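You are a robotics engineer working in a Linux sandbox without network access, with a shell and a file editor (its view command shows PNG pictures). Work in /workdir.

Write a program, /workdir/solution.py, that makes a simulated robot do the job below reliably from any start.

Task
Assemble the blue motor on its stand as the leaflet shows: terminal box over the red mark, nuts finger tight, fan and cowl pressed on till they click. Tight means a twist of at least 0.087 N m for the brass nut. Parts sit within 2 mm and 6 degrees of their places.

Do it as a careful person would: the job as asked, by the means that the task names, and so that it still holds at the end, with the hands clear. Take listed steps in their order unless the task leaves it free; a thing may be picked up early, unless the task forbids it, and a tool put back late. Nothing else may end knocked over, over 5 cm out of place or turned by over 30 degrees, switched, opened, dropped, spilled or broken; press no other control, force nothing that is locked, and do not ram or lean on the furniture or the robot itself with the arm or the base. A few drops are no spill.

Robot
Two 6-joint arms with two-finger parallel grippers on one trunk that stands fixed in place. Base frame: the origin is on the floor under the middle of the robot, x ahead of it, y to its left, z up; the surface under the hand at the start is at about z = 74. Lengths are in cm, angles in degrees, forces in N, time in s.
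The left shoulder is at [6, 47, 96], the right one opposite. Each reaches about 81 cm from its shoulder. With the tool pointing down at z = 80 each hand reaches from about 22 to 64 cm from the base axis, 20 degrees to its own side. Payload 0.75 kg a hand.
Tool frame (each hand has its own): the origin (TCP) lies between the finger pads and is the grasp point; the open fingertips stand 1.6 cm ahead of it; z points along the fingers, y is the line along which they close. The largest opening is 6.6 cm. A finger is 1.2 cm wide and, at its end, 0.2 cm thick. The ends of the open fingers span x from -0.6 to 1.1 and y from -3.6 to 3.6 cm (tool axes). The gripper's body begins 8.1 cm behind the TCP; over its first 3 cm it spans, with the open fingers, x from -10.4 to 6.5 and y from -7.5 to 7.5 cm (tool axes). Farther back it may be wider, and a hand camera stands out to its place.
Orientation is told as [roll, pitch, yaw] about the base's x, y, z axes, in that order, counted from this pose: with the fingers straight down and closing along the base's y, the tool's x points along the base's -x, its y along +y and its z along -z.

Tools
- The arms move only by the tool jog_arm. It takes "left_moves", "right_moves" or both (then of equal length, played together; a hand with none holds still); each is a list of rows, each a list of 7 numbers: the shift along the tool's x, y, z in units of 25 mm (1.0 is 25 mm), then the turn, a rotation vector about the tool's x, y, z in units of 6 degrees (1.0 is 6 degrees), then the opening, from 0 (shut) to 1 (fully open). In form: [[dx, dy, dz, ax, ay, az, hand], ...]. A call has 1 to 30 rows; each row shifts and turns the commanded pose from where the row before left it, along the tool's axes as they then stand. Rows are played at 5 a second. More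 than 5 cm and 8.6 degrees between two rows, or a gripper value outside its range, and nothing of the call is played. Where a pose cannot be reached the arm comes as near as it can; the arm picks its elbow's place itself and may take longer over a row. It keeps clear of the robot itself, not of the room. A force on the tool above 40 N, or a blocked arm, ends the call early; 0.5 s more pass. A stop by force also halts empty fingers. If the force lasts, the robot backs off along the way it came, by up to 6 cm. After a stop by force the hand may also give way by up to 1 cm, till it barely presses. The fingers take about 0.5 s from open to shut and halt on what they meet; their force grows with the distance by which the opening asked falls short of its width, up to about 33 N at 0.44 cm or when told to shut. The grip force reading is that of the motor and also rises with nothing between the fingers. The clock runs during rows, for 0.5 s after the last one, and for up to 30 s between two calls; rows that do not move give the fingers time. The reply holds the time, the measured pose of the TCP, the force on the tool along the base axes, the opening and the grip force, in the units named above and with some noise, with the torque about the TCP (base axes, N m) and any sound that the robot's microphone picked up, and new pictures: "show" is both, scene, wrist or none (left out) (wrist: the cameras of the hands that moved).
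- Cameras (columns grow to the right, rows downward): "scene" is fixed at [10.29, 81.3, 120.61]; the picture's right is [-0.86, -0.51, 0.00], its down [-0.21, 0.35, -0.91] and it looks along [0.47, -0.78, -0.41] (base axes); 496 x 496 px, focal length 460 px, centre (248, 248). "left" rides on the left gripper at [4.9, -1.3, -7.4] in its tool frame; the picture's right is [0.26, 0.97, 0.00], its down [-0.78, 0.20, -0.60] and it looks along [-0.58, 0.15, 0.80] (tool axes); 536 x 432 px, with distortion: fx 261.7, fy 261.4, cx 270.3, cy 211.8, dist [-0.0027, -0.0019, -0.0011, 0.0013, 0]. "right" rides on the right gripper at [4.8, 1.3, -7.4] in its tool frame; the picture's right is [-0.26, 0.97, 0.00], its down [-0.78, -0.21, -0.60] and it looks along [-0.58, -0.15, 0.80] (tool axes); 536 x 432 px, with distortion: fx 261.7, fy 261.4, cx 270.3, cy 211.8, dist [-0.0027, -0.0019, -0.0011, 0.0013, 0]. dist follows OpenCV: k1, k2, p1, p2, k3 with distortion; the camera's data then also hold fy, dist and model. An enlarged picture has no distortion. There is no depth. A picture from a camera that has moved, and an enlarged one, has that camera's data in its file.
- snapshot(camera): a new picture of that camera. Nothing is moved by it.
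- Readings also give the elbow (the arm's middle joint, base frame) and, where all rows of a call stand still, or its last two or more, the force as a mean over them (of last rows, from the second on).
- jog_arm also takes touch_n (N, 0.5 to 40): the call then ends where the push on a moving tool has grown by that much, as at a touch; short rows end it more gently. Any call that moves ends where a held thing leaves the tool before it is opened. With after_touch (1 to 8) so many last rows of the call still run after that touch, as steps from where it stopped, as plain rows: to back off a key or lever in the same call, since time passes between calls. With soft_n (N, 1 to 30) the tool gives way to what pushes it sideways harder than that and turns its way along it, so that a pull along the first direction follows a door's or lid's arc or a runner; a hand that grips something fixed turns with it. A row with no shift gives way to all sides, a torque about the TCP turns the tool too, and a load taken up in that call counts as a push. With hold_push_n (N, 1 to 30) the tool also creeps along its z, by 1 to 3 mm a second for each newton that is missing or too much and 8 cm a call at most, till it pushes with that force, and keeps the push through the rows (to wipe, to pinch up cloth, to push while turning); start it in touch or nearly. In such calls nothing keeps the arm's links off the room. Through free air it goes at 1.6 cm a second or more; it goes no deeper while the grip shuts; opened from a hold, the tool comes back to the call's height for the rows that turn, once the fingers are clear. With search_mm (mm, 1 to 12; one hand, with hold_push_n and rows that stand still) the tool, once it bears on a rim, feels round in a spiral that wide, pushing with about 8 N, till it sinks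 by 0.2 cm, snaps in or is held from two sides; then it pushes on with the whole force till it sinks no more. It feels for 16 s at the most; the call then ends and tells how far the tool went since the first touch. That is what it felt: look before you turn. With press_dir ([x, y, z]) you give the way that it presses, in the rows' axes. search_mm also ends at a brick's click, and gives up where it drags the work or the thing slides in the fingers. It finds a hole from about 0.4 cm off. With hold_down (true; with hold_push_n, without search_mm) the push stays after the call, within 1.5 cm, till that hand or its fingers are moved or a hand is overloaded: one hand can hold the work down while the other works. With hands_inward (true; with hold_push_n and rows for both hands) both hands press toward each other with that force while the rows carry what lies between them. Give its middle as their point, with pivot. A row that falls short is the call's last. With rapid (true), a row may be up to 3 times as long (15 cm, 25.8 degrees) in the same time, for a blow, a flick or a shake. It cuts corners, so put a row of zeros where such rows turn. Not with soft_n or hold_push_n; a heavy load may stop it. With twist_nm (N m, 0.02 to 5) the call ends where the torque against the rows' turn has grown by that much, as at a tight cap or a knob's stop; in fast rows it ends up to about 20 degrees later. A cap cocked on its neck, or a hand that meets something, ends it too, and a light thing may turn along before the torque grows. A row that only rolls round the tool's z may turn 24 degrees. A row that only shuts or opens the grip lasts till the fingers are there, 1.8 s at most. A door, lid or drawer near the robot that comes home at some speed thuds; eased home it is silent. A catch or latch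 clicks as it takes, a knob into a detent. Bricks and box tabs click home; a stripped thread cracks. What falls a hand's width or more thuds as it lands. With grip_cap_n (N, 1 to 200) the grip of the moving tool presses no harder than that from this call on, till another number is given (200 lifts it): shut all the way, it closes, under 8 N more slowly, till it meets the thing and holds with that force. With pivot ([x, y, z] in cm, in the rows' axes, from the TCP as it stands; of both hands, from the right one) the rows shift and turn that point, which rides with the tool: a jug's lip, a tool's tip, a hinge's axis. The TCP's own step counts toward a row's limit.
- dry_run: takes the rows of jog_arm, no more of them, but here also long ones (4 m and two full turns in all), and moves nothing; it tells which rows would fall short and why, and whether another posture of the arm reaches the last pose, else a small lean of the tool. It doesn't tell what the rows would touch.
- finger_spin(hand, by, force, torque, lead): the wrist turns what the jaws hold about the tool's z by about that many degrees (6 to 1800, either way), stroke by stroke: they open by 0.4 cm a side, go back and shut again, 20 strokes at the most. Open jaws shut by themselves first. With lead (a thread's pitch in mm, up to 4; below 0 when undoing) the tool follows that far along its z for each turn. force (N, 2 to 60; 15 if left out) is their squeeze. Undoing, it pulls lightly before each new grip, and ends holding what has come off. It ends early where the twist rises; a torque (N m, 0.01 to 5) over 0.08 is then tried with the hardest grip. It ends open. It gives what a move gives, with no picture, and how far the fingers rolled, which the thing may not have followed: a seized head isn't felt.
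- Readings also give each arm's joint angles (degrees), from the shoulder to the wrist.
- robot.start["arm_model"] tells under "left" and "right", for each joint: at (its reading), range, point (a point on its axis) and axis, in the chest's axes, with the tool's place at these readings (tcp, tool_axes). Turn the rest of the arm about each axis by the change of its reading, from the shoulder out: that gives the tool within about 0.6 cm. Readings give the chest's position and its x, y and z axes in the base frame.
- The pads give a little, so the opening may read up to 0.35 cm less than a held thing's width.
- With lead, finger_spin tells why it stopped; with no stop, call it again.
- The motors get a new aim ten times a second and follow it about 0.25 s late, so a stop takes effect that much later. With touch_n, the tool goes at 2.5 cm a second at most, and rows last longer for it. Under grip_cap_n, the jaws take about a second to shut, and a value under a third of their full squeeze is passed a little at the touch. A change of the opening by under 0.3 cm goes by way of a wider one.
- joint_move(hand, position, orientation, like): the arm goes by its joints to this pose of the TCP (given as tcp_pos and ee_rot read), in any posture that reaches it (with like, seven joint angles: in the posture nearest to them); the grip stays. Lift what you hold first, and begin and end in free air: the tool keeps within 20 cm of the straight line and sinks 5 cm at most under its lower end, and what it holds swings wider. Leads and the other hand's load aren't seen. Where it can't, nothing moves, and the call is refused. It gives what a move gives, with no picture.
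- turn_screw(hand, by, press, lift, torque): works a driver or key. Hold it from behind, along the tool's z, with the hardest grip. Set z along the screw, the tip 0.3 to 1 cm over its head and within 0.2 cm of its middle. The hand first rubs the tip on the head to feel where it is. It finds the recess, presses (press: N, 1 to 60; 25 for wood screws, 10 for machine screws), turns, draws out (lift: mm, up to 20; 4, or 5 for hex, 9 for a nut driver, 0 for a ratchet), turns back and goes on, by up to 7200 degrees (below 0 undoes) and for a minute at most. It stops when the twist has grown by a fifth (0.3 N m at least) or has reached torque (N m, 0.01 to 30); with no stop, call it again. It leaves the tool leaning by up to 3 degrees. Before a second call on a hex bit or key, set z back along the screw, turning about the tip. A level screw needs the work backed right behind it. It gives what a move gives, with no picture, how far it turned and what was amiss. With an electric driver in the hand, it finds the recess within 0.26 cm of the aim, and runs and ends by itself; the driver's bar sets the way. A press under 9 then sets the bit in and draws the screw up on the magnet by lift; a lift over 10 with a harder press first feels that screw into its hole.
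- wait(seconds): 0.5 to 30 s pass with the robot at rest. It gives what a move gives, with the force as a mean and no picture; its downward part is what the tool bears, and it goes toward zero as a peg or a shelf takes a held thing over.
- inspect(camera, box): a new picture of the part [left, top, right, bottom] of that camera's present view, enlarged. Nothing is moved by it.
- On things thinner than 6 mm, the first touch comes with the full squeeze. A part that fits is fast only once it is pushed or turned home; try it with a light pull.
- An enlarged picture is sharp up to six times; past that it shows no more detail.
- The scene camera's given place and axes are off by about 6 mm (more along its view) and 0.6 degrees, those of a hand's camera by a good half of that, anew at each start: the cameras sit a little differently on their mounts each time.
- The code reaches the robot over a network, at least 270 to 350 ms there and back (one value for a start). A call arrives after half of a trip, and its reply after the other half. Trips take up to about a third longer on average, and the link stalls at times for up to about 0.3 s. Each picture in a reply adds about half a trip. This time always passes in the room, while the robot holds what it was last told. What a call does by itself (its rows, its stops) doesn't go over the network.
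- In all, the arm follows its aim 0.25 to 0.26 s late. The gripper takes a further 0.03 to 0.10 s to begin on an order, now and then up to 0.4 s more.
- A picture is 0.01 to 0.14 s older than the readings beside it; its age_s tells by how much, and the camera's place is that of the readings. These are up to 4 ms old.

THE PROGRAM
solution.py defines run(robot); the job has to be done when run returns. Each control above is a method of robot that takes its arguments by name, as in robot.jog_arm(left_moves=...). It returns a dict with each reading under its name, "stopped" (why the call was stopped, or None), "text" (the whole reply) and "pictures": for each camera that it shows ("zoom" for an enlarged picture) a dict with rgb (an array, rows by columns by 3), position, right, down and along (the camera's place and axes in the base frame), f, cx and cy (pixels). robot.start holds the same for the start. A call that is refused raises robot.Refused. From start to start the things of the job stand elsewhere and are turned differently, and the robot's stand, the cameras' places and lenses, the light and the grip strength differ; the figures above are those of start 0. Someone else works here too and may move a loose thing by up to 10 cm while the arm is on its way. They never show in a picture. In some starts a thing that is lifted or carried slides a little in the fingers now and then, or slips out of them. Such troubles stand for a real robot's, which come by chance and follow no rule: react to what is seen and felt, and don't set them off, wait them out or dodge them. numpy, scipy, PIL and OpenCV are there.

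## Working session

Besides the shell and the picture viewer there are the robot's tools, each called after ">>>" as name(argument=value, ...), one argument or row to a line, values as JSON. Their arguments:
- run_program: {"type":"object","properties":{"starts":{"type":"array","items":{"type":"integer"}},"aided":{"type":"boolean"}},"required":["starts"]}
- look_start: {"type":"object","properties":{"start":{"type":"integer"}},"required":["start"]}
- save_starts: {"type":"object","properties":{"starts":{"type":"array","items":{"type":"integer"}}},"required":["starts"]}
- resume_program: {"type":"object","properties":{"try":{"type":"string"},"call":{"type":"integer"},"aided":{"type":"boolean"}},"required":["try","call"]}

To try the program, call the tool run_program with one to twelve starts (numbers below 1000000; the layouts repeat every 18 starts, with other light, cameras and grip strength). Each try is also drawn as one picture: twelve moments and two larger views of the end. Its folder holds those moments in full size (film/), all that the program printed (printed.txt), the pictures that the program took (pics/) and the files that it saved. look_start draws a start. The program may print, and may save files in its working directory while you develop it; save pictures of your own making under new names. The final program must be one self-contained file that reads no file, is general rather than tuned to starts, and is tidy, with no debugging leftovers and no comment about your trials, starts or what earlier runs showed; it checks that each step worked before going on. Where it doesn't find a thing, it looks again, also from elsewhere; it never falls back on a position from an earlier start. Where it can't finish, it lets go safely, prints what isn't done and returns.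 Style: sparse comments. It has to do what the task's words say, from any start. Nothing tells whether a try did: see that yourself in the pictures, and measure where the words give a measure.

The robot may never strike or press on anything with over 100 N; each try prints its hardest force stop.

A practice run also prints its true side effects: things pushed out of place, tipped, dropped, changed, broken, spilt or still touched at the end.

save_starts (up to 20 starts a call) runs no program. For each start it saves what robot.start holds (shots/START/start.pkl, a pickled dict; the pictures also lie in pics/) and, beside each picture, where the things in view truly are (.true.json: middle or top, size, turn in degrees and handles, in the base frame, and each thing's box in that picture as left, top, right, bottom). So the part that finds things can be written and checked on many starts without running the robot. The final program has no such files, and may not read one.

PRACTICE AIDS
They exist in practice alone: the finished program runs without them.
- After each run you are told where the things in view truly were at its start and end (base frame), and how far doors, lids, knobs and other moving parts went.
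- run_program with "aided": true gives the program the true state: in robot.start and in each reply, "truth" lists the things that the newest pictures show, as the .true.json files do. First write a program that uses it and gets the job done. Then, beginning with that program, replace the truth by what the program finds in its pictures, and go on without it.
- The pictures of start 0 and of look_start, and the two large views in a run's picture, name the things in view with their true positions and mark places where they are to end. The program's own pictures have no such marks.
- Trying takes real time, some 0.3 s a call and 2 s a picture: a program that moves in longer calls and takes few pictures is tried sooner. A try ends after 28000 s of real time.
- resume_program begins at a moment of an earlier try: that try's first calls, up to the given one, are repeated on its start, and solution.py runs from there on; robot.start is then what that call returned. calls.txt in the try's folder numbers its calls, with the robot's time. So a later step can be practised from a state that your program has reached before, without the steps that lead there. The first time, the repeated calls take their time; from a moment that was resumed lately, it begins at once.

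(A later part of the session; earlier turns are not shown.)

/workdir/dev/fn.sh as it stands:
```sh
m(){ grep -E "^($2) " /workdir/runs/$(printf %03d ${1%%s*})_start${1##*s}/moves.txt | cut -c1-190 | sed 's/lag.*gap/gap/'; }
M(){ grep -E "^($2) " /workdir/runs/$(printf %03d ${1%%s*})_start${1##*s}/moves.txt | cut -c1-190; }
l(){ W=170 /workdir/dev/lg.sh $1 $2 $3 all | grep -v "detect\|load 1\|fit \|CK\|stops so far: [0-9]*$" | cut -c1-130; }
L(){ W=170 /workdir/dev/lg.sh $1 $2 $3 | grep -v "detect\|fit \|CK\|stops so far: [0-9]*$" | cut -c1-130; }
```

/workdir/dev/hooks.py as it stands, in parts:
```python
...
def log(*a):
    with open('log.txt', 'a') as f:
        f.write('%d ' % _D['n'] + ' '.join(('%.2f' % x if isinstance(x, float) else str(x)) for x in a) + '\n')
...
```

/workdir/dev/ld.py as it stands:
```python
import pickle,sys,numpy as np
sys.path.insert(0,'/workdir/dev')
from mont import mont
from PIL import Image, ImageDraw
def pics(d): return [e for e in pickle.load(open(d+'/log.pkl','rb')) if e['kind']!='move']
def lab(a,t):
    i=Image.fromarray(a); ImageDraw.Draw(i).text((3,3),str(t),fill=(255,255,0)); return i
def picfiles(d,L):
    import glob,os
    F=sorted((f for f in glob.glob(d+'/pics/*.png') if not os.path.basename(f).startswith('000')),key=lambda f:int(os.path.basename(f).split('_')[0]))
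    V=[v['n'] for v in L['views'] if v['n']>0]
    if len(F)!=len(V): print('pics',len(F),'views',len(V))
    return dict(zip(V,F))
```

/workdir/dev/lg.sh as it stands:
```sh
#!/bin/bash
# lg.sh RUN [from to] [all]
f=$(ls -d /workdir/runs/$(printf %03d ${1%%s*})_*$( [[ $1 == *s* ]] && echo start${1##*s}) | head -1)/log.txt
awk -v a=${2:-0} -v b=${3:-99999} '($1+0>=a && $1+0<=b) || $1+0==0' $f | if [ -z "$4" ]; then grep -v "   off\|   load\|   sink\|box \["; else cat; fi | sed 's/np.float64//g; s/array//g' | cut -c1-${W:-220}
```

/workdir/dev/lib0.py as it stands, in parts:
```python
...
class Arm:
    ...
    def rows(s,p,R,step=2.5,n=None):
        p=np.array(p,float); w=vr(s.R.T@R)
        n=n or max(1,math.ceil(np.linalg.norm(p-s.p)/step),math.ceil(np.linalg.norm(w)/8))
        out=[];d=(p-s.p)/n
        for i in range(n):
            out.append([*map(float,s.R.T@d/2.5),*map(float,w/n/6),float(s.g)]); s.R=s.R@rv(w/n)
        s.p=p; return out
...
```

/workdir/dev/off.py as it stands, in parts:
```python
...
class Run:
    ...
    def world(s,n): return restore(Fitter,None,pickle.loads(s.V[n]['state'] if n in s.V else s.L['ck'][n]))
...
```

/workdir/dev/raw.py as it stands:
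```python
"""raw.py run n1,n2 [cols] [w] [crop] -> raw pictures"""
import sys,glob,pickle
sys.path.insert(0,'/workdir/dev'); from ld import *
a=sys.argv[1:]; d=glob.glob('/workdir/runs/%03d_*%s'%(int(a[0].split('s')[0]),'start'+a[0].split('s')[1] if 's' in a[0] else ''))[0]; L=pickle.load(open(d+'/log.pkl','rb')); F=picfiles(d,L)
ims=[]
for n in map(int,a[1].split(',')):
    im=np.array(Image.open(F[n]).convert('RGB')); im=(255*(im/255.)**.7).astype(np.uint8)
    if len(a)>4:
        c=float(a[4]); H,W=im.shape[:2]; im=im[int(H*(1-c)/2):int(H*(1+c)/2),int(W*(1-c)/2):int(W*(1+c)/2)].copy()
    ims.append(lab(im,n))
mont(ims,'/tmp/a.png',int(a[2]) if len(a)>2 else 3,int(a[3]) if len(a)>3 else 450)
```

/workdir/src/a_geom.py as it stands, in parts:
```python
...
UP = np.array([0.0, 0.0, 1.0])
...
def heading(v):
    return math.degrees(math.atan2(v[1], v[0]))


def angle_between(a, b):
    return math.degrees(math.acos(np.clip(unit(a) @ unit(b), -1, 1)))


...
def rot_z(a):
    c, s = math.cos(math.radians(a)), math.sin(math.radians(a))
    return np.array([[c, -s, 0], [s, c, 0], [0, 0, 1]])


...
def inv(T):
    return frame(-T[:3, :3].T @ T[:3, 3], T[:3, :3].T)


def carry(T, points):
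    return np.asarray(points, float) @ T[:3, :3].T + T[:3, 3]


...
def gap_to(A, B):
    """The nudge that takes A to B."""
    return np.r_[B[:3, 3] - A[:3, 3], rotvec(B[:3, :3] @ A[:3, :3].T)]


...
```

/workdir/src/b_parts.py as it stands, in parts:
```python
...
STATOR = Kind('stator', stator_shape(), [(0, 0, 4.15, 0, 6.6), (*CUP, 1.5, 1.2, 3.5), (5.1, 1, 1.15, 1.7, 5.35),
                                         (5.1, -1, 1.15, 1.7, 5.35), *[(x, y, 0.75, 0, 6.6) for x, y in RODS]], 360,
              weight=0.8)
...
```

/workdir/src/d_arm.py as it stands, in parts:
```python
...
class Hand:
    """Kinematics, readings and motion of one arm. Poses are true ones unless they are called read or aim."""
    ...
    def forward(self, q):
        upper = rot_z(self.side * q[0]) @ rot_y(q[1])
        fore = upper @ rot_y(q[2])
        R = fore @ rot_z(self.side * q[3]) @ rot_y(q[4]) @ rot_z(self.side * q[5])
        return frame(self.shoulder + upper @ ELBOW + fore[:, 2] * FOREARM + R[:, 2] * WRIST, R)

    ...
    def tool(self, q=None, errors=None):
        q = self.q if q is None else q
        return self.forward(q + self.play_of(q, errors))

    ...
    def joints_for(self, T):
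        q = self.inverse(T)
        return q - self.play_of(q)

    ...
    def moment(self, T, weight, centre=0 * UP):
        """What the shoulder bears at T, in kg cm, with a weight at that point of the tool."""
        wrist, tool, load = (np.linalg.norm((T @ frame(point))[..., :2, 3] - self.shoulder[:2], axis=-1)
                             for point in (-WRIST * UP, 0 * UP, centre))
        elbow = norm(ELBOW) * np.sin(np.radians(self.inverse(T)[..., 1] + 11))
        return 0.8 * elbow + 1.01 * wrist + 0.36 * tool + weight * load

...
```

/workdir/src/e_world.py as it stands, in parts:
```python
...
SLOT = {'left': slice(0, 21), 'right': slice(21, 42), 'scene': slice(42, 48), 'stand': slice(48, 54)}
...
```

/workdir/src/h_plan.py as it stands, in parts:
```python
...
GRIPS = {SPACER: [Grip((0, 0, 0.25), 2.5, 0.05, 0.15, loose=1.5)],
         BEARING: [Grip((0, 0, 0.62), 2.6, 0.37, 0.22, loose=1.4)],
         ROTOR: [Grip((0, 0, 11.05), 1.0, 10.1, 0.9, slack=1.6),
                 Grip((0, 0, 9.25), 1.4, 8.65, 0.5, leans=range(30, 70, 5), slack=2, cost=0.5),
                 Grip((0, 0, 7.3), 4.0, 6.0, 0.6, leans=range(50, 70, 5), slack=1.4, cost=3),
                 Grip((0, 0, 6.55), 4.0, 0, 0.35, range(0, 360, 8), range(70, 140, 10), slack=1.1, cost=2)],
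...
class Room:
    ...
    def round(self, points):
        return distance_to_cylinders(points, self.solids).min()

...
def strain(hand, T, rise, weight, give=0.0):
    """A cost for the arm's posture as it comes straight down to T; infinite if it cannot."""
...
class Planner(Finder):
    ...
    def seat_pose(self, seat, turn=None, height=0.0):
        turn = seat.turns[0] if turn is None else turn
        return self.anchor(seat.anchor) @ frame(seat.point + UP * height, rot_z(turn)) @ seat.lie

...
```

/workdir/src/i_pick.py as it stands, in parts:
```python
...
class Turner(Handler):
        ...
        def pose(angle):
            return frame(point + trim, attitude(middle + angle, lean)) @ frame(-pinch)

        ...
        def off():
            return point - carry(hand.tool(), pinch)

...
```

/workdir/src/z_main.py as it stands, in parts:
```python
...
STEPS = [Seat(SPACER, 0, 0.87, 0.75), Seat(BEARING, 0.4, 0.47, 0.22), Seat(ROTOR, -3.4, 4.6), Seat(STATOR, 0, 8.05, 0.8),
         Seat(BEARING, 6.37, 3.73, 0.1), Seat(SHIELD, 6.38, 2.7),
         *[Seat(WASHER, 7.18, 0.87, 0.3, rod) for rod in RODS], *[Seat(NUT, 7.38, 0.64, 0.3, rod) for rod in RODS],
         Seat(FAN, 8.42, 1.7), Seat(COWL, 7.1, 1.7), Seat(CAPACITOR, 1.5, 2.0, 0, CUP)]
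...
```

View /tmp/a.png

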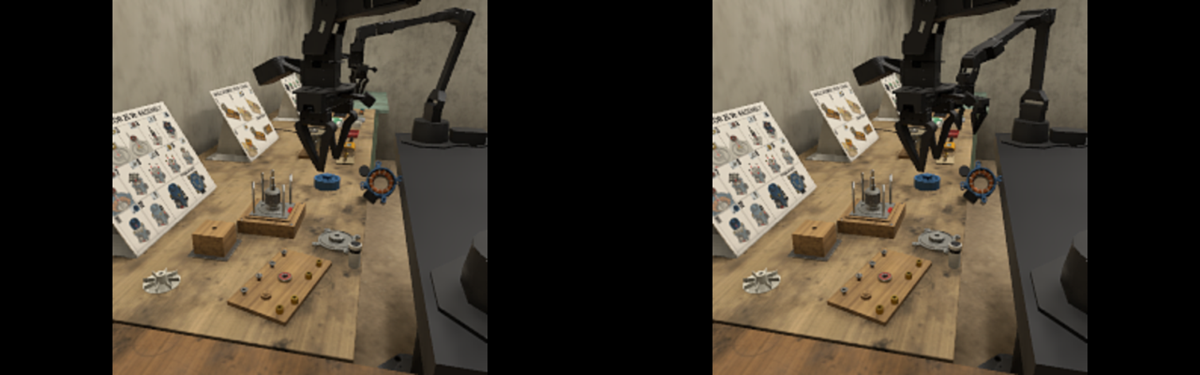

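```bash
cd /workdir; cat > dev/t70.py <<'E'
import pickle,glob,re,numpy as np,sys
for d in sorted(glob.glob('/workdir/runs/0[45]*')):
    if int(d.split('/')[-1][:3])<int(sys.argv[1]): continue
    try: T=open(d+'/log.txt').read()
    except: continue
    hits=re.findall(r'^(\d+) TROUBLE the (.*) has slipped',T,re.M)
    if not hits: continue
    L=pickle.load(open(d+'/log.pkl','rb'))
    C=L['calls']
    for n,k in hits:
        n=int(n)
        g=[int(a) for a in re.findall(r'^(\d+) gap ',T,re.M) if int(a)<n]
        g=g[-1] if g else None
        out=[]
        for c in C:
            if c['n'] in (g,n-1):
                r=c['reply']; h='left' if 'left_moves' in c['args'] else 'right'
                out.append((np.round(r[h+'_tcp_pos'],1).tolist(),r[h+'_finger_gap'],r.get(h+'_finger_force'),round(r['clock'],1),str(r['stopped'])[:18],len(c['args'].get(h+'_moves',[]))))
        print(d.split('/')[-1],k,g,n,out)
E
python - <<'E'
import pickle
L=pickle.load(open('/workdir/runs/053_start107/log.pkl','rb'))
print(L.keys()); 
for k in L:
    if k not in('views','ck'):
        c=L[k][213]; print(k,type(c)); print(str(c)[:1500])
E
```

```text
dict_keys(['views', 'ov', 'ck'])Traceback (most recent call last):
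  File "<stdin>", line 6, in <module>
IndexError: list index out of range
```

```bash
cd /workdir; cat dev/hooks.py | head -80; grep -H "left the tool\|has slipped" runs/04[4-9]*/log.txt runs/05*/log.txt | grep -B1 slipped | sed 's/runs.//; s/.log.txt//; s/; the commanded.*//; s/! jog_arm stopped//; s/the held thing left the tool//; s/TROUBLE the//' | cut -c1-70 | tr '\n' ' ' | cut -c1-3000
```

```text
# ================================================================ DEV HOOKS
import pickle as _pk, time as _time, traceback as _tb, base64 as _b64, zlib as _zl
np.set_printoptions(precision=2, suppress=True, linewidth=200)
_D = dict(n=0, views=[], ov=[], ck={}, t0=_time.time(), clock=0, truth=None, moves=[])
def log(*a):
    with open('log.txt', 'a') as f:
        f.write('%d ' % _D['n'] + ' '.join(('%.2f' % x if isinstance(x, float) else str(x)) for x in a) + '\n')
class _Robot:
    def __init__(s, r): s._r = r; s.start = r.start; s.Refused = r.Refused
    def __getattr__(s, name):
        def call(**k):
            _D['n'] += 1; _D['last'] = name
            try: rep = getattr(s._r, name)(**k)
            except s.Refused as e:
                log('REFUSED', name, e); raise
            _D['clock'] = rep.get('clock', _D['clock']); _D['truth'] = rep.get('truth') or _D['truth']
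            if 'left_tcp_pos' in rep:
                extra = [l for l in rep['text'].split('\n') if not l.startswith(('clock', 'left_', 'right_', 'chest', 'left joints allow', 'right joints allow', 'truth'))]
                if extra: log('  !', name, ' / '.join(extra)[:400])
            return rep
        return call
def overlay(w, view, things, scale=1):
    im = cv2.resize(view.rgb, None, fx=scale, fy=scale, interpolation=cv2.INTER_CUBIC)
    into = inv(w.camera(view)); placed = [(t, into @ w.anchor(t.anchor, None, view.joints) @ t.local) for t in things]
    for k, (t, M) in enumerate(placed):
        rows, _ = view.edges_of(t.shape, M, [(o.shape, N) for o, N in placed if o is not t and o.kind])
        for a, b in np.rint((view.pixels(carry(M, rows[:, :3])) + .5) * scale - .5).astype(int):
            im[b:b + 2, a:a + 2] = (0, 255, 0) if k == 0 else (255, 0, 255)
    return im
def _GRIPS(): return [g for gs in GRIPS.values() for g in gs] + SLIDING_GRIPS
def _thing(t): return dict(t.__dict__, kind=t.kind and t.kind.name, shape=None)
def _state(w):
    return dict(x=w.x.copy(), cov=w.cov.copy(), stand_guess=w.stand_guess, things=[_thing(t) for t in w.things],
                hands={n: {k: (w.things.index(v) if isinstance(v, Thing) else _GRIPS().index(v) if isinstance(v, Grip) else v) for k, v in h.__dict__.items() if k not in ('robot', 'errors', 'heard')} for n, h in w.hands.items()},
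                rest={k: v for k, v in w.__dict__.items() if k not in ('robot', 'x', 'cov', 'hands', 'stand_guess', 'stand', 'things', 'lost_at')}, lost={k.name: v for k, v in w.lost_at.items()})
def mkthing(d):
    K = {k.name: k for k in globals().values() if isinstance(k, Kind)}
    t = Thing(K[d['kind']], d['anchor'], d['local']); t.__dict__.update({k: v for k, v in d.items() if k not in ('kind', 'shape')}); return t
def restore(cls, robot, s):
    w = cls.__new__(cls); w.robot = robot; w.x = s['x'].copy(); w.cov = s['cov'].copy(); w.stand_guess = s['stand_guess']
    w.stand = Thing(STAND, 'stand', np.eye(4)); w.things = [mkthing(d) for d in s['things']]; w.__dict__.update(s['rest']); w.hands = {}
    for n, d in s['hands'].items():
        h = w.hands[n] = Hand.__new__(Hand); h.__dict__.update(d); h.robot = robot; h.errors = w.x[SLOT[n]]; h.heard = ''
        if h.load is not None: h.load = w.things[h.load]
        h.grip = _GRIPS()[d['grip']] if d.get('grip') is not None else None; h.clicks = d.get('clicks', 0)
    w.__dict__.setdefault('doubtful', []); w.__dict__.setdefault('tried', [])
    for h in w.hands.values(): h.__dict__.setdefault('taken', h.load.local if h.load else None)
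    w.lost_at = {k: s['lost'][k.name] for k in NEEDED if k.name in s.get('lost', {})}
    return w
def checkpoint(w, tag):
    if w.robot is None: return
    if _D.get('last') in ('inspect', 'snapshot'): w.robot.wait(seconds=0.5)
    _D['ck'][_D['n']] = _pk.dumps(_state(w)); log('=== CK', tag, 'real', round(_time.time() - _D['t0']), 'cpu', round(_time.process_time()), 'clock', _D['clock'])
def _wrap(cls, name):
    def deco(f):
        old = getattr(cls, name); setattr(cls, name, lambda *a, **k: f(old, *a, **k))
    return deco
def install():
    @_wrap(World, 'view')
    def _(old, w, name, picture):
        v = old(w, name, picture); v.n = _D['n']
        _D['views'].append(dict(n=v.n, name=name, pic={k: x for k, x in picture.items() if k != 'rgb'}, state=_pk.dumps(_state(w)), truth=_D['truth']))
        return v
    @_wrap(World, 'fit')
    def _(old, w, view, things, *a, **k):
        acc = old(w, view, things, *a, **k)
        if _D.get('quiet'): return acc
        def accept():
            before = [w.pose(t) for t in things]; acc()
            txt = ' '.join('%s %.2f/%.2f' % (t.kind.name[:6] if t.kind else 'f', t.match, t.seen) for t in things if t.seen > 0.03 or t is things[0])
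            log('  fit', view.name, txt, 'd', gap_to(before[0], w.pose(things[0])))
            keep(w, view, things, txt)
        return accept
    @_wrap(World, 'detect')
    def _(old, w, view, kind, *a, **k):
        _D['quiet'] = True; t0 = _time.time()
        try: found = old(w, view, kind, *a, **k)
        finally: _D['quiet'] = False
047_start24:245    in row 7 (left hand):  047_start24:246  stator has slipped -- 048_start38:452    in row 3 (left hand):  048_start38:453  washer has slipped 048_start38:455  washer has slipped 048_start38:479    in row 3 (left hand):  048_start38:480  washer has slipped 048_start38:482  washer has slipped 048_start38:517    in row 3 (left hand):  048_start38:518  washer has slipped 048_start42:354    in row 3 (left hand):  048_start42:355  washer has slipped 048_start42:357  washer has slipped -- 051_start56:175    in row 1 (left hand):  051_start56:176  end shield has slipped 051_start56:525    in row 4 (left hand):  051_start56:526  nut has slipped -- 051_start66:226   ! jog_arm stops so far: 1, the hardest at 40 N / sto 051_start66:227  stator has slipped 051_start69:194    in row 7 (right hand):  051_start69:195  stator has slipped 051_start69:287    in row 7 (left hand):  051_start69:288  end shield has slipped 051_start71:573    in row 4 (left hand):  051_start71:574  nut has slipped -- 053_start103:681    in row 10 (left hand):  053_start103:682  washer has slipped 053_start107:214    in row 11 (left hand):  053_start107:215  stator has slipped 053_start91:232   ! jog_arm stops so far: 5, the hardest at 40 N / sto 053_start91:233  stator has slipped 053_start96:311    in row 9 (left hand):  053_start96:312  end shield has slipped 053_start96:360   ! jog_arm heard: thud / stopped in row 8 (left hand) 053_start96:361  washer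 has slipped 053_start96:417   ! jog_arm heard: thud / stopped in row 14 (left hand 053_start96:418  washer has slipped 053_start98:193   ! jog_arm stops so far: 1, the hardest at 40 N / sto 053_start98:194  stator has slipped 053_start98:873   ! jog_arm stops so far: 1, the hardest at 40 N / sto 053_start98:874  fan has slipped 
```

```bash
cd /workdir; cat > dev/t70.py <<'E'
exec(open('/workdir/dev/off.py').read())
import re
for name in ('047_start24','048_start38','048_start42','051_start56','051_start69','051_start71','053_start103','053_start107','053_start96','053_start98'):
    d='/workdir/runs/'+name; T=open(d+'/log.txt').read(); L=pickle.load(open(d+'/log.pkl','rb'))
    clock={int(l.split()[0]):float(l.split()[1]) for l in open(d+'/calls.txt') if l[0].isdigit()}
    mv={}
    for l in open(d+'/moves.txt'):
        m=re.match(r'(\d+) (\w) rows.*?tcp \[(.*?)\]',l)
        if m: mv[int(m[1])]=(m[2],np.array(m[3].split(),float))
    for n,k in re.findall(r'^(\d+) TROUBLE the (.*) has slipped',T,re.M):
        n=int(n); g=[int(a) for a in re.findall(r'^(\d+) gap ',T,re.M) if int(a)<n][-1]
        c=min(x for x in L['ck'] if x>=n-1); s=pickle.loads(L['ck'][c]); hn='left' if mv[g][0]=='l' else 'right'
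        h=Hand.__new__(Hand); h.__dict__.update(s['hands'][hn]); h.errors=s['x'][SLOT[hn]]
        p=h.forward(h.q)[:3,3]
        print(name,k,g,n,'from',mv[g][1].round(1),'by',(p-mv[g][1]).round(1),'dt %.1f'%(clock[n-1]-clock[g]))
E
python dev/t70.py
```

```text
047_start24 stator 244 246 from [29.9  5.1 79.7] by [ 0.9 -0.   4.3] dt 3.1
048_start38 washer 437 453 from [42.5 40.6 77.3] by [ 11.2 -24.1   9.7] dt 25.1
048_start38 washer 437 455 from [42.5 40.6 77.3] by [ 11.3 -24.4  16.9] dt 28.8
048_start38 washer 469 480 from [41.8 31.  77.2] by [ 11.6 -14.4  10.1] dt 18.7
048_start38 washer 469 482 from [41.8 31.  77.2] by [ 12.2 -14.8  13.6] dt 22.2
048_start38 washer 492 518 from [43.  45.4 77.3] by [ 10.8 -29.1  10.1] dt 44.1
048_start42 washer 341 355 from [46.  38.8 77.4] by [  0.2 -29.1  10. ] dt 22.3
048_start42 washer 341 357 from [46.  38.8 77.4] by [  0.4 -29.3  14. ] dt 26.0
051_start56 end shield 172 176 from [34.8  6.  77. ] by [ 0.4 -0.1  2.6] dt 4.9
051_start56 nut 481 526 from [34.2 36.2 76.9] by [ 11.5 -26.6  15.4] dt 74.2
051_start69 stator 193 195 from [ 54.6 -20.4  79.7] by [2.  0.6 2.7] dt 2.9
051_start69 end shield 286 288 from [41.5 -6.6 76.9] by [ 0.3 -0.3  2.9] dt 3.3
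051_start71 nut 546 574 from [39.8 45.9 76.9] by [ 12.7 -30.1  14.7] dt 48.1
053_start103 washer 678 682 from [34.9  0.2 75.8] by [ 0.5 -0.4 16.1] dt 5.9
053_start107 stator 211 215 from [28.4  5.3 79.4] by [ 0.3  0.4 16.8] dt 6.1
053_start96 end shield 308 312 from [33.2 19.5 77. ] by [ 1.3 -0.9 16.6] dt 6.2
053_start96 washer 357 361 from [46.2 38.6 77.4] by [ 0.2  0.1 14.5] dt 5.7
053_start96 washer 414 418 from [45.7 33.9 77.4] by [ 6.5 -9.1 15.1] dt 7.0
053_start98 stator 182 194 from [ 50.8 -17.6  79.7] by [-10.4  26.1  13.8] dt 23.3
053_start98 fan 870 874 from [53.4 38.3 76.8] by [-0.4 -0.3 16.5] dt 6.1
```

```bash
cd /workdir; . dev/fn.sh; python dev/raw.py 53s105 172,176,191,204 4 330; L 53s90 135 165 | head -20;  M 53s90 "14[4-9]|15[0-6]" | cut -c1-150
```

```text
135 SITS bearing 0 0.96 0.98 0.94
136 plan rotor 31.76 left 60.00 [ 0.   0.  -3.4]
146 gap 1.33 for 1.40
147   ! jog_arm stops so far: 1, the hardest at 40 N / stopped in row 7 (left hand): the force on the tool passed its limit at 40 
148 taken [-0.05  0.   -0.11  0.71  0.52  0.28] [-3.6  0.1  0.8]
148 bring 8.13 120
149   ! jog_arm stops so far: 2, the hardest at 40 N / stopped in row 5 (left hand): the force on the tool passed its limit at 40 
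150   ! jog_arm stops so far: 3, the hardest at 40 N / stopped in row 5 (left hand): the force on the tool passed its limit at 40 
150 TROUBLE the left arm does not get there
150 bring 8.13 120
151   ! jog_arm stops so far: 4, the hardest at 40 N / stopped in row 5 (left hand): the force on the tool passed its limit at 40 
152   ! jog_arm stops so far: 5, the hardest at 40 N / stopped in row 6 (left hand): the force on the tool passed its limit at 40 
152 TROUBLE the left arm does not get there
152 bring 5.09 90
153   ! jog_arm stops so far: 6, the hardest at 40 N / stopped in row 6 (left hand): the force on the tool passed its limit at 40 
154   ! jog_arm stops so far: 7, the hardest at 40 N / stopped in row 6 (left hand): the force on the tool passed its limit at 40 
154 TROUBLE the left arm does not get there
154 bring 8.13 120
155   ! jog_arm stops so far: 7, the hardest at 40 N
156   ! jog_arm stops so far: 7, the hardest at 40 N
144 l rows 6 tcp [72.52 38.85 77.14] lag [-0.19 -0.26 -0.98  0.21  0.07 -0.01] q [-2. 66. 45. 43. 49. 57.] gap 3.41 F [-6. -0.  2.] M [ 0.04  0.15 -0.
145 l rows 3 tcp [72.46 38.89 76.56] lag [-0.2  -0.34 -1.2   0.19  0.07  0.03] q [-2. 67. 44. 43. 49. 57.] gap 3.41 F [-12.  -1.   4.] M [ 0.03  0.03 
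146 l rows 1 tcp [72.58 38.93 76.61] lag [-0.11 -0.72 -0.38  0.2  -0.35 -0.04] q [-2. 67. 43. 43. 50. 57.] gap 1.33 F [-12.  -1.   3.] M [ 0.04 -0.11 
147 l rows 7 tcp [72.05 38.92 76.66] lag [ 0.   -1.98 -0.5   0.   -0.15 -0.  ] q [-2. 67. 44. 42. 51. 59.] gap 1.33 F [-4.  0.  1.] M [-0.05  0.14 -0.
149 l rows 50 tcp [71.16 39.11 76.84] lag [ 0.   -1.97 -0.5   0.   -0.15 -0.  ] q [-2. 66. 43. 39. 54. 63.] gap 1.33 F [ 2.  1. -1.] M [ 0.16  0.08 -0
150 l rows 50 tcp [70.12 39.12 76.69] lag [-0.   -1.97 -0.5   0.   -0.15 -0.  ] q [-2. 66. 44. 38. 57. 66.] gap 1.33 F [ 7.  0. -2.] M [ 0.19  0.15 -0
151 l rows 51 tcp [68.72 39.07 76.84] lag [-0.   -1.96 -0.5   0.   -0.15  0.  ] q [-2. 65. 44. 36. 61. 70.] gap 1.33 F [ 3.  0. -2.] M [ 0.16  0.11 -0
152 l rows 51 tcp [66.91 39.14 77.39] lag [-0.   -1.95 -0.5  -0.   -0.15  0.  ] q [-2. 64. 45. 34. 67. 74.] gap 1.33 F [ 6.  0. -3.] M [ 0.17  0.14 -0
153 l rows 41 tcp [65.45 39.17 78.15] lag [ 0.   -1.95 -0.5  -0.   -0.15 -0.  ] q [-2. 64. 43. 32. 73. 78.] gap 1.33 F [ 4.  0. -2.] M [ 0.1   0.12 -0
154 l rows 41 tcp [64.03 39.2  79.24] lag [ 0.   -1.94 -0.5   0.   -0.15  0.  ] q [-2. 63. 42. 31. 79. 82.] gap 1.33 F [ 5.  1. -2.] M [ 0.09  0.14 -0
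156 l rows 52 tcp [59.81  9.02 90.6 ] lag [ 0.17 -2.41  1.57  0.67 -1.04 -1.37] q [ 21.  57.  47.  64.  65. -91.] gap 1.33 F [ 2. -0. -1.] M [ 0.12  0
```

View /tmp/a.png

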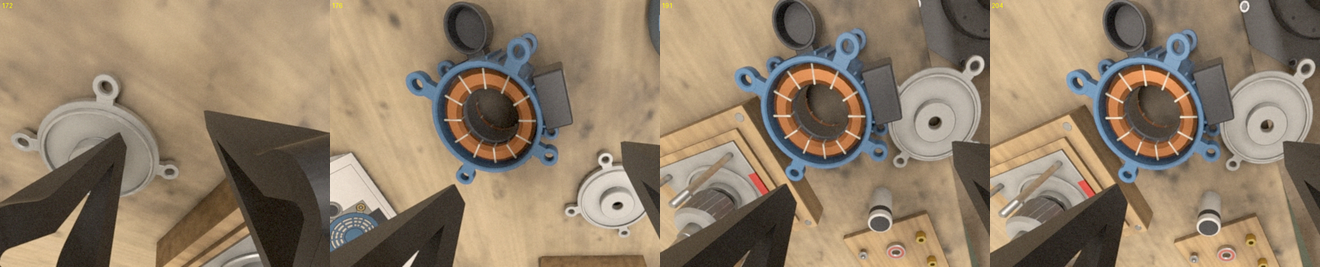

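```bash
cd /workdir; cat > dev/t71.py <<'E'
exec(open('/workdir/dev/off.py').read())
import re
for d in sorted(glob.glob('/workdir/runs/05[123]_*'),key=lambda d:int(d.split('start')[1])%18):
    T=open(d+'/log.txt').read(); s=int(d.split('start')[1])
    m=re.search(r'^(\d+) plan stator',T,re.M)
    if not m: continue
    rest=T[m.start():]; hv=re.search(r'^(\d+) === CK hover',rest,re.M); e=re.search(r'^(\d+) === CK step 4',rest,re.M)
    if not hv: continue
    R=Run(d.split('/')[-1])
    try: w=R.world(int(hv[1]))
    except Exception as ex: print(s,ex); continue
    h=[h for h in w.hands.values() if h.load][0]; L=h.load
    if L.kind is not STATOR: continue
    Tt=h.tool(); mom=h.moment(Tt,0.8,carry(L.local,UP*3.3))
    o=[x for x in w.hands.values() if x is not h][0]
    st=w.pose(w.stand)
    alt=[]
    for hh in (h,o):
        for g in GRIPS[STATOR]:
            for gr in g.grasps:
                P=w.seat_pose(STEPS[3],0,8.3)@gr
                if strain(hh,w.seat_pose(STEPS[3],0,1.1)@gr,8.75,0.8)<np.inf: alt.append('%s%d:%.0f'%(hh.name[0],angle_between(gr[:3,2],-UP),hh.moment(P,0.8,carry(inv(gr),UP*3.3))))
    print(s%18,s,h.name[0],'stand',st[:2,3].round(),'q',h.q[1:3].round(),'mom %.0f'%mom,'calls',int(hv[1])-int(re.search(r'^(\d+) bring',rest,re.M)[1]),e and int(e[1])-int(hv[1]),' '.join(alt))
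E
python dev/t71.py
```

```text
1 55 r stand [45.  3.] q [43. 53.] mom 147 calls 12 19 r19:146 r25:144 r30:141 r36:139 r42:138 l19:134 l25:132 l30:130 l36:128 l42:127
1 73 r stand [45.  3.] q [42. 54.] mom 146 calls 9 14 r19:146 r25:143 r30:141 r36:139 r42:138 l19:134 l25:132 l30:130 l36:128 l42:127
1 91 r stand [45.  3.] q [51. 36.] mom 152 calls 13 None r19:146 r25:144 r30:141 r36:139 r42:138 l19:134 l25:132 l30:130 l36:128 l42:127
2 56 l stand [50. 13.] q [23. 88.] mom 122 calls 9 15 l19:124 l19:137 l25:123 l25:140 l30:121 l36:120 l42:119
2 92 l stand [50. 13.] q [26. 83.] mom 125 calls 16 17 l19:124 l19:138 l25:123 l25:140 l30:121 l36:120 l42:120
2 74 l stand [50. 13.] q [25. 84.] mom 125 calls 9 17 l19:125 l19:138 l25:123 l25:141 l30:122 l36:120 l42:120
4 76 l stand [44. 13.] q [16. 98.] mom 111 calls 20 20 l19:112 l19:126 l25:110 l25:129 l30:108 l30:132 l36:107 l36:134 l42:106 l42:137 r42:160
5 59 l stand [50.  8.] q [32. 72.] mom 135 calls 12 17 l19:135 l25:133 l30:131 l36:130 l42:129 r42:158
5 77 l stand [50.  8.] q [29. 78.] mom 133 calls 8 15 l19:135 l25:133 l30:131 l36:130 l42:129 r42:158
6 78 l stand [50. 13.] q [24. 85.] mom 124 calls 8 14 l19:124 l19:137 l25:123 l25:140 l30:121 l36:120 l42:120
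6 96 l stand [50. 13.] q [24. 85.] mom 124 calls 10 15 l19:124 l19:138 l25:123 l25:140 l30:122 l36:120 l42:120
7 61 r stand [49.  8.] q [52. 40.] mom 160 calls 9 62 r36:159 r42:157 l19:132 l25:130 l30:129 l36:127 l42:126
7 79 l stand [49.  8.] q [31. 74.] mom 133 calls 6 15 l19:132 l25:131 l30:129 l36:128 l42:126 r36:159 r42:157
8 62 r stand [45.  8.] q [45. 53.] mom 153 calls 10 15 r30:153 r36:151 r42:149 l19:124 l19:139 l25:122 l30:120 l36:119 l42:118
9 81 r stand [44.  3.] q [42. 54.] mom 147 calls 15 19 r19:146 r25:144 r30:141 r36:139 r42:138 l19:133 l25:131 l30:129 l36:127 l42:126
11 83 l stand [50. 13.] q [44. 51.] mom 139 calls 11 15 l19:124 l19:137 l25:122 l25:140 l30:121 l36:120 l42:119
11 101 l stand [50. 13.] q [23. 88.] mom 122 calls 7 14 l19:124 l19:137 l25:122 l25:140 l30:121 l36:120 l42:119
12 66 r stand [50.  8.] q [48. 54.] mom 158 calls 7 None r42:159 l19:133 l25:131 l30:129 l36:128 l42:127
12 102 l stand [50.  8.] q [30. 76.] mom 133 calls 11 16 l19:133 l25:131 l30:130 l36:128 l42:127 r42:159
12 84 l stand [50.  8.] q [29. 79.] mom 131 calls 13 15 l19:133 l25:131 l30:130 l36:128 l42:127 r42:159
13 103 l stand [55. 13.] q [30. 77.] mom 133 calls 14 15 l19:135 l25:134 l30:132 l36:131 l42:131
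14 68 r stand [45. -7.] q [26. 82.] mom 126 calls 16 16 r19:141 r19:125 r25:123 r30:121 r36:120 r42:119 l25:153 l30:151 l36:149 l42:147
15 105 l stand [49.  8.] q [31. 75.] mom 132 calls 16 16 l19:132 l25:130 l30:129 l36:127 l42:126 r42:158
15 69 r stand [49.  8.] q [50. 49.] mom 158 calls 10 13 r42:157 l19:132 l25:130 l30:129 l36:128 l42:126
17 89 l stand [49. 13.] q [25. 84.] mom 124 calls 8 15 l19:124 l19:137 l25:122 l25:140 l30:121 l36:120 l42:119
17 71 l stand [49. 13.] q [25. 84.] mom 124 calls 15 15 l19:124 l19:137 l25:122 l25:140 l30:121 l36:120 l42:119
```

```bash
cd /workdir; cat > dev/t72.py <<'E'
exec(open('/workdir/dev/off.py').read())
import re
for d in sorted(glob.glob('/workdir/runs/05[23]_*'),key=lambda d:int(d.split('start')[1])%18):
    T=open(d+'/log.txt').read(); s=int(d.split('start')[1])
    m=re.search(r'^(\d+) plan stator',T,re.M)
    if not m: continue
    rest=T[m.start():]; b=re.search(r'^(\d+) bring',rest,re.M); tk=re.search(r'^\d+ taken \[(.*?)\]',rest,re.M)
    hv=re.search(r'^(\d+) === CK (hover|step)',rest[b.start():],re.M)
    R=Run(d.split('/')[-1]); out=[]
    ns=[n for n in sorted(R.V) if int(b[1])<n<=int(hv[1])]+[int(hv[1])]
    try: w2=R.world(ns[1]); h2=[h for h in w2.hands.values() if h.load][0]
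    except Exception: continue
    for n in ns:
        w=R.world(n); h=w.hands[h2.name]
        if not h.load: break
        L=h2.load if n==ns[0] else h.load
        goal=w2.seat_pose(STEPS[3],0,8.3)@inv(L.local); off=gap_to(h2.tool(h.q)@L.local,goal@L.local); Rz=rot_z(-heading(goal[:3,3]-h.shoulder))
        out.append('dq2 %.1f r %.2f z %.1f tilt %.1f'%(h2.joints_for(goal)[1]-h.q[1],(Rz@off[:3])[0],off[2],(Rz@off[3:])[1]))
    print(s%18,s,h.name[0],'swing',tk[1].split()[4],' | '.join(out))
E
python dev/t72.py
```

```text
1 73 r swing -1.1 dq2 0.7 r 0.42 z -1.5 tilt -0.7 | dq2 0.1 r 0.12 z -0.7 tilt -0.4 | dq2 -0.5 r 0.03 z 0.3 tilt -0.5
1 91 r swing -9.13 dq2 0.2 r 0.56 z -1.6 tilt -1.0 | dq2 -1.0 r 0.33 z -0.2 tilt -1.3 | dq2 -3.1 r 0.02 z 0.3 tilt -1.9
2 92 l swing -1.38 dq2 1.6 r 0.15 z -1.7 tilt 0.3 | dq2 0.6 r 0.14 z -0.9 tilt -0.3 | dq2 -0.4 r 0.08 z 0.2 tilt -0.6
2 74 l swing -0.84 dq2 1.4 r 0.47 z -1.7 tilt -0.7 | dq2 0.5 r 0.05 z -0.7 tilt -0.1 | dq2 -0.2 r -0.02 z 0.2 tilt -0.2
4 76 l swing -0.34 dq2 2.0 r 0.48 z -1.9 tilt -0.3 | dq2 0.6 r 0.20 z -0.8 tilt -0.6 | dq2 0.5 r 0.14 z 0.3 tilt 0.8
5 77 l swing 2.46 dq2 1.2 r 0.60 z -1.6 tilt -1.1 | dq2 0.7 r 0.20 z -0.7 tilt -0.1 | dq2 0.0 r 0.06 z 0.2 tilt 0.0
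6 78 l swing -0.42 dq2 1.0 r 0.34 z -1.7 tilt -0.8 | dq2 0.7 r 0.06 z -0.9 tilt 0.0 | dq2 0.2 r 0.07 z -0.0 tilt 0.1
6 96 l swing -0.53 dq2 1.2 r 0.37 z -1.7 tilt -0.7 | dq2 0.8 r 0.03 z -0.9 tilt 0.2 | dq2 0.1 r 0.07 z 0.1 tilt 0.1
7 79 l swing -0.86 dq2 1.4 r 0.48 z -1.3 tilt -0.2 | dq2 0.3 r 0.28 z -0.5 tilt -0.7 | dq2 0.3 r 0.02 z -0.1 tilt 0.3
8 98 r swing -1.02 dq2 0.0 r 0.73 z -0.5 tilt -2.0 | dq2 -5.1 r 1.04 z 3.4 tilt -5.8 | dq2 12.6 r 0.02 z 3.4 tilt 5.4
9 81 r swing -1.69 dq2 1.2 r 0.61 z -1.2 tilt -0.6 | dq2 -0.2 r 0.38 z -0.6 tilt -1.1 | dq2 -0.4 r 0.11 z 0.3 tilt -0.6
11 83 l swing -1.48 dq2 1.1 r 0.18 z -2.1 tilt -0.3 | dq2 1.1 r 0.16 z -0.8 tilt 0.3 | dq2 0.8 r 0.07 z 0.1 tilt 0.5
11 101 l swing 2.48 dq2 1.4 r 0.45 z -1.7 tilt -0.8 | dq2 0.6 r 0.12 z -0.9 tilt -0.3 | dq2 -0.2 r 0.08 z 0.1 tilt -0.4
12 102 l swing -0.81 dq2 -1.1 r 0.42 z -1.6 tilt -3.6 | dq2 -1.0 r 0.34 z -0.1 tilt -2.4 | dq2 -0.0 r 0.08 z 0.2 tilt 0.0
12 84 l swing -0.45 dq2 1.2 r 0.51 z -1.5 tilt -1.0 | dq2 0.2 r 0.06 z -0.7 tilt -0.5 | dq2 -0.3 r 0.01 z 0.2 tilt -0.4
13 103 l swing 0.83 dq2 0.9 r 0.45 z -1.4 tilt -1.0 | dq2 0.8 r 0.24 z -0.8 tilt -0.3 | dq2 -0.2 r 0.03 z -0.1 tilt -0.7
15 105 l swing -0.81 dq2 1.0 r 0.46 z -1.6 tilt -1.0 | dq2 0.7 r 0.13 z -0.8 tilt 0.0 | dq2 -0.2 r 0.05 z 0.1 tilt -0.3
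17 89 l swing -0.48 dq2 1.5 r 0.52 z -1.7 tilt -0.7 | dq2 0.6 r 0.22 z -0.7 tilt -0.4 | dq2 -0.2 r 0.06 z 0.2 tilt -0.3
```

```bash
cd /workdir; . dev/fn.sh; l 53s98 184 193 | grep off; M 53s98 "18[5-9]|19[0-2]" | cut -c1-150;  l 53s91 200 214 | grep off; M 53s91 "20[1-9]|21[0-3]" | cut -c1-150
```

```text
186    off [ 0.73 -0.43  0.39] [ 1.39 -1.52  0.39] -11.80
187    off [ 1.3  -0.45  0.21] [ 2.26 -2.59  0.92] -12.20
188    off [ 1.84 -0.42 -0.1 ] [ 3.3  -3.46  1.53] -11.20
189    off [ 0.1  -0.18 -0.6 ] [ 2.41 -2.86  1.41] -12.10
185 r rows 29 tcp [39.97  7.65 93.01] lag [-0.22 -1.45 -1.61  0.14 -0.53 -1.01] q [ 56.  44.  50.  11.  58. -35.] gap 4.10 F [ -9. -13. -12.] M [ 0.12
187 r rows 4 tcp [39.78  7.36 93.12] lag [ 0.16 -2.31 -2.42 -0.31  0.04 -0.31] q [ 56.  45.  49.  11.  60. -34.] gap 4.10 F [ -4.  -6. -12.] M [ 0.22 
188 r rows 4 tcp [39.61  7.05 93.47] lag [ 0.08 -2.47 -1.91  0.06 -0.3  -0.58] q [ 56.  45.  48.  10.  62. -32.] gap 4.10 F [ -5.  -7. -11.] M [ 0.23 
189 r rows 10 tcp [40.68  8.29 93.95] lag [-0.16 -1.71 -1.11  0.16 -0.75 -0.77] q [ 55.  49.  39.  10.  66. -32.] gap 4.10 F [-11. -15. -12.] M [ 0.2 
190 r rows 4 tcp [40.64  7.4  89.25] lag [ 0.   -2.53 -0.57  0.   -0.15  0.  ] q [ 55.  50.  47.  11.  60. -34.] gap 4.06 F [ -8. -11.  -8.] M [ 0.25 
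202    off [ 0.56 -0.37 -0.71] [ 0.47 -1.09  0.11] -9.50
203    off [-0.12 -0.27 -1.33] [-0.03 -0.11 -0.14] -10.10
204    off [0.25 0.03 0.64] [ 0.98 -0.71 -0.16] -8.10
205    off [ 0.33  0.17 -0.21] [ 1.07 -0.84 -0.12] -8.10
206    off [-0.07 -0.01 -0.2 ] [ 0.39 -0.32 -0.22] -6.10
207    off [ 0.17 -0.12  0.86] [ 0.89 -0.61 -0.34] -7.90
208    off [ 0.52 -0.04  0.56] [ 1.37 -1.2  -0.17] -13.50
209    off [0.97 0.14 0.06] [ 1.96 -1.8   0.42] -13.50
210    off [-0.1  -0.25 -0.75] [ 0.78 -1.19 -0.01] -12.05
211    off [-0.03 -0.19 -0.36] [ 1.15 -1.19 -0.12] -7.00
212    off [ 0.03 -0.18  0.26] [ 1.4  -1.31 -0.47] -7.30
201 r rows 38 tcp [39.73  3.05 93.95] lag [-0.18 -0.66 -2.7  -0.28  0.38 -0.56] q [ 56.  47.  39.  -1.  81. -32.] gap 4.16 F [ -7. -11. -10.] M [-0.02
203 r rows 5 tcp [40.16  3.37 94.49] lag [-0.2  -1.1  -2.01 -0.45 -0.   -0.5 ] q [ 56.  49.  36.  -1.  82. -32.] gap 4.16 F [ -6.  -9. -10.] M [-0.04 
204 r rows 6 tcp [40.25  2.99 92.56] lag [-0.15 -2.9  -1.47 -0.38  0.1  -0.52] q [ 56.  49.  40.  -1.  79. -32.] gap 4.16 F [ 7. 12. -8.] M [-0.03  0.
206 r rows 3 tcp [40.35  3.21 92.53] lag [ 0.01 -1.98 -1.69 -0.43  0.14 -0.31] q [ 56.  49.  40.  -1.  78. -32.] gap 4.16 F [ 6. 10. -6.] M [-0.05  0.
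207 r rows 3 tcp [40.16  3.12 91.48] lag [-0.13 -2.92 -1.68 -0.39  0.47 -0.4 ] q [ 56.  49.  42.  -1.  77. -32.] gap 4.14 F [12. 19. -8.] M [ 0.03  0.
208 r rows 4 tcp [40.09  2.85 91.82] lag [ 0.25 -2.42 -2.36 -0.06  0.57 -0.25] q [ 56.  49.  41.  -1.  78. -32.] gap 4.12 F [ -2.  -4. -14.] M [0.26 0
209 r rows 4 tcp [40.05  2.48 92.36] lag [ 0.28 -2.34 -2.12  0.06  0.12 -0.62] q [ 56.  49.  40.  -1.  80. -32.] gap 4.09 F [ -3.  -7. -14.] M [ 0.18 
210 r rows 6 tcp [40.27  3.43 93.13] lag [ 0.12 -1.05 -2.15 -0.16  0.21 -0.28] q [ 56.  51.  35.  -1.  82. -32.] gap 4.09 F [-11. -16. -12.] M [ 0.18 
211 r rows 4 tcp [40.27  3.37 92.74] lag [ 0.01 -3.27 -0.85 -0.49 -0.49 -0.33] q [ 56.  51.  35.  -1.  82. -32.] gap 4.09 F [12. 15. -7.] M [-0.07  0.
212 r rows 3 tcp [40.26  3.32 92.12] lag [-0.18 -3.98 -0.08 -0.47 -0.81 -0.19] q [ 56.  51.  36.  -1.  81. -33.] gap 4.12 F [13. 20. -7.] M [-0.06  0.
213 r rows 3 tcp [40.36  3.2  91.73] lag [-0.17 -4.02 -0.19 -0.36 -0.81 -0.17] q [ 56.  51.  37.  -1.  80. -33.] gap 4.12 F [10. 16. -8.] M [-0.05  0.
```

```bash
cd /workdir; cat > dev/t73.py <<'E'
import glob,re,numpy as np
rows=[]
for d in sorted(glob.glob('/workdir/runs/05[123]_*')):
    last={}
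    for l in open(d+'/moves.txt'):
        m=re.match(r'(\d+) (\w) rows (\d+) tcp \[(.*?)\] lag \[(.*?)\] q \[(.*?)\] gap (\S+) F \[(.*?)\]',l)
        if not m: continue
        tcp,lag,q,F=(np.array(m[i].split(),float) for i in (4,5,6,8)); gap=float(m[7])
        if m[2] in last and 4.05<gap<4.3 and F[2]<-4 and tcp[2]>81: rows.append((m[2]=='r',*(q-last[m[2]])[1:3],*lag[1:3],*q[1:3],lag[4],(q-last[m[2]])[4]))
        last[m[2]]=q
A=np.array(rows,float)
for r in (0,1):
  for j,nm in ((0,'q2'),(1,'q3')):
    for s in (1,-1):
        k=(A[:,0]==r)&(A[:,1+j]*s>=1)
        print('r' if r else 'l',nm,s,k.sum(),np.percentile(A[k,3+j],[10,30,50,70,90]).round(2))
for s in (1,-1):
    k=(A[:,8]*s>=1); print('q5',s,np.percentile(A[k,7],[10,30,50,70,90]).round(2))
k=A[:,2]<=-1
for lo,hi in ((30,45),(45,60),(60,80),(80,120)):
    kk=k&(A[:,6]>=lo)&(A[:,6]<hi); print(lo,kk.sum(),np.round(A[kk,4],1)[:20])
E
python dev/t73.py
```

```text
l q2 1 69 [-1.34 -1.26 -1.14 -1.03 -0.86]
l q2 -1 32 [-3.38 -3.24 -3.06 -1.79 -1.04]
l q3 1 117 [-0.86 -0.66 -0.52 -0.43 -0.29]
l q3 -1 40 [-1.76 -1.5  -1.16 -0.74 -0.49]
r q2 1 32 [-2.13 -1.7  -1.46 -1.25 -1.  ]
r q2 -1 8 [-3.42 -3.38 -3.32 -2.41 -1.34]
r q3 1 54 [-0.86 -0.66 -0.54 -0.41 -0.27]
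r q3 -1 45 [-2.25 -1.97 -1.66 -1.36 -0.85]
q5 1 [-0.72 -0.44 -0.19  0.04  0.23]
q5 -1 [-0.86 -0.74 -0.6  -0.46 -0.2 ]
30 12 [-1.2 -1.8 -1.7 -2.  -1.5 -1.2 -2.7 -2.  -2.4 -2.1 -2.2 -1.1]
45 29 [-0.5 -1.7 -1.5 -0.7 -2.  -1.5 -0.7 -1.1 -1.5 -1.3 -2.  -1.7 -1.2 -1.7
 -1.4 -0.6 -0.7 -1.7 -2.4 -2.3]
60 19 [-1.1 -1.8 -1.6 -1.7 -1.6 -1.1 -0.8 -1.8 -1.  -1.8 -0.4 -1.9 -1.5 -0.6
 -1.3 -0.3 -1.7 -1.5 -2.2]
80 25 [-1.  -1.4 -1.7 -0.7 -1.1 -1.4 -0.8 -0.5 -1.6 -0.8 -0.6 -1.6 -1.5 -0.4
 -1.2 -0.8 -1.4 -0.7 -1.1 -0.6]
```

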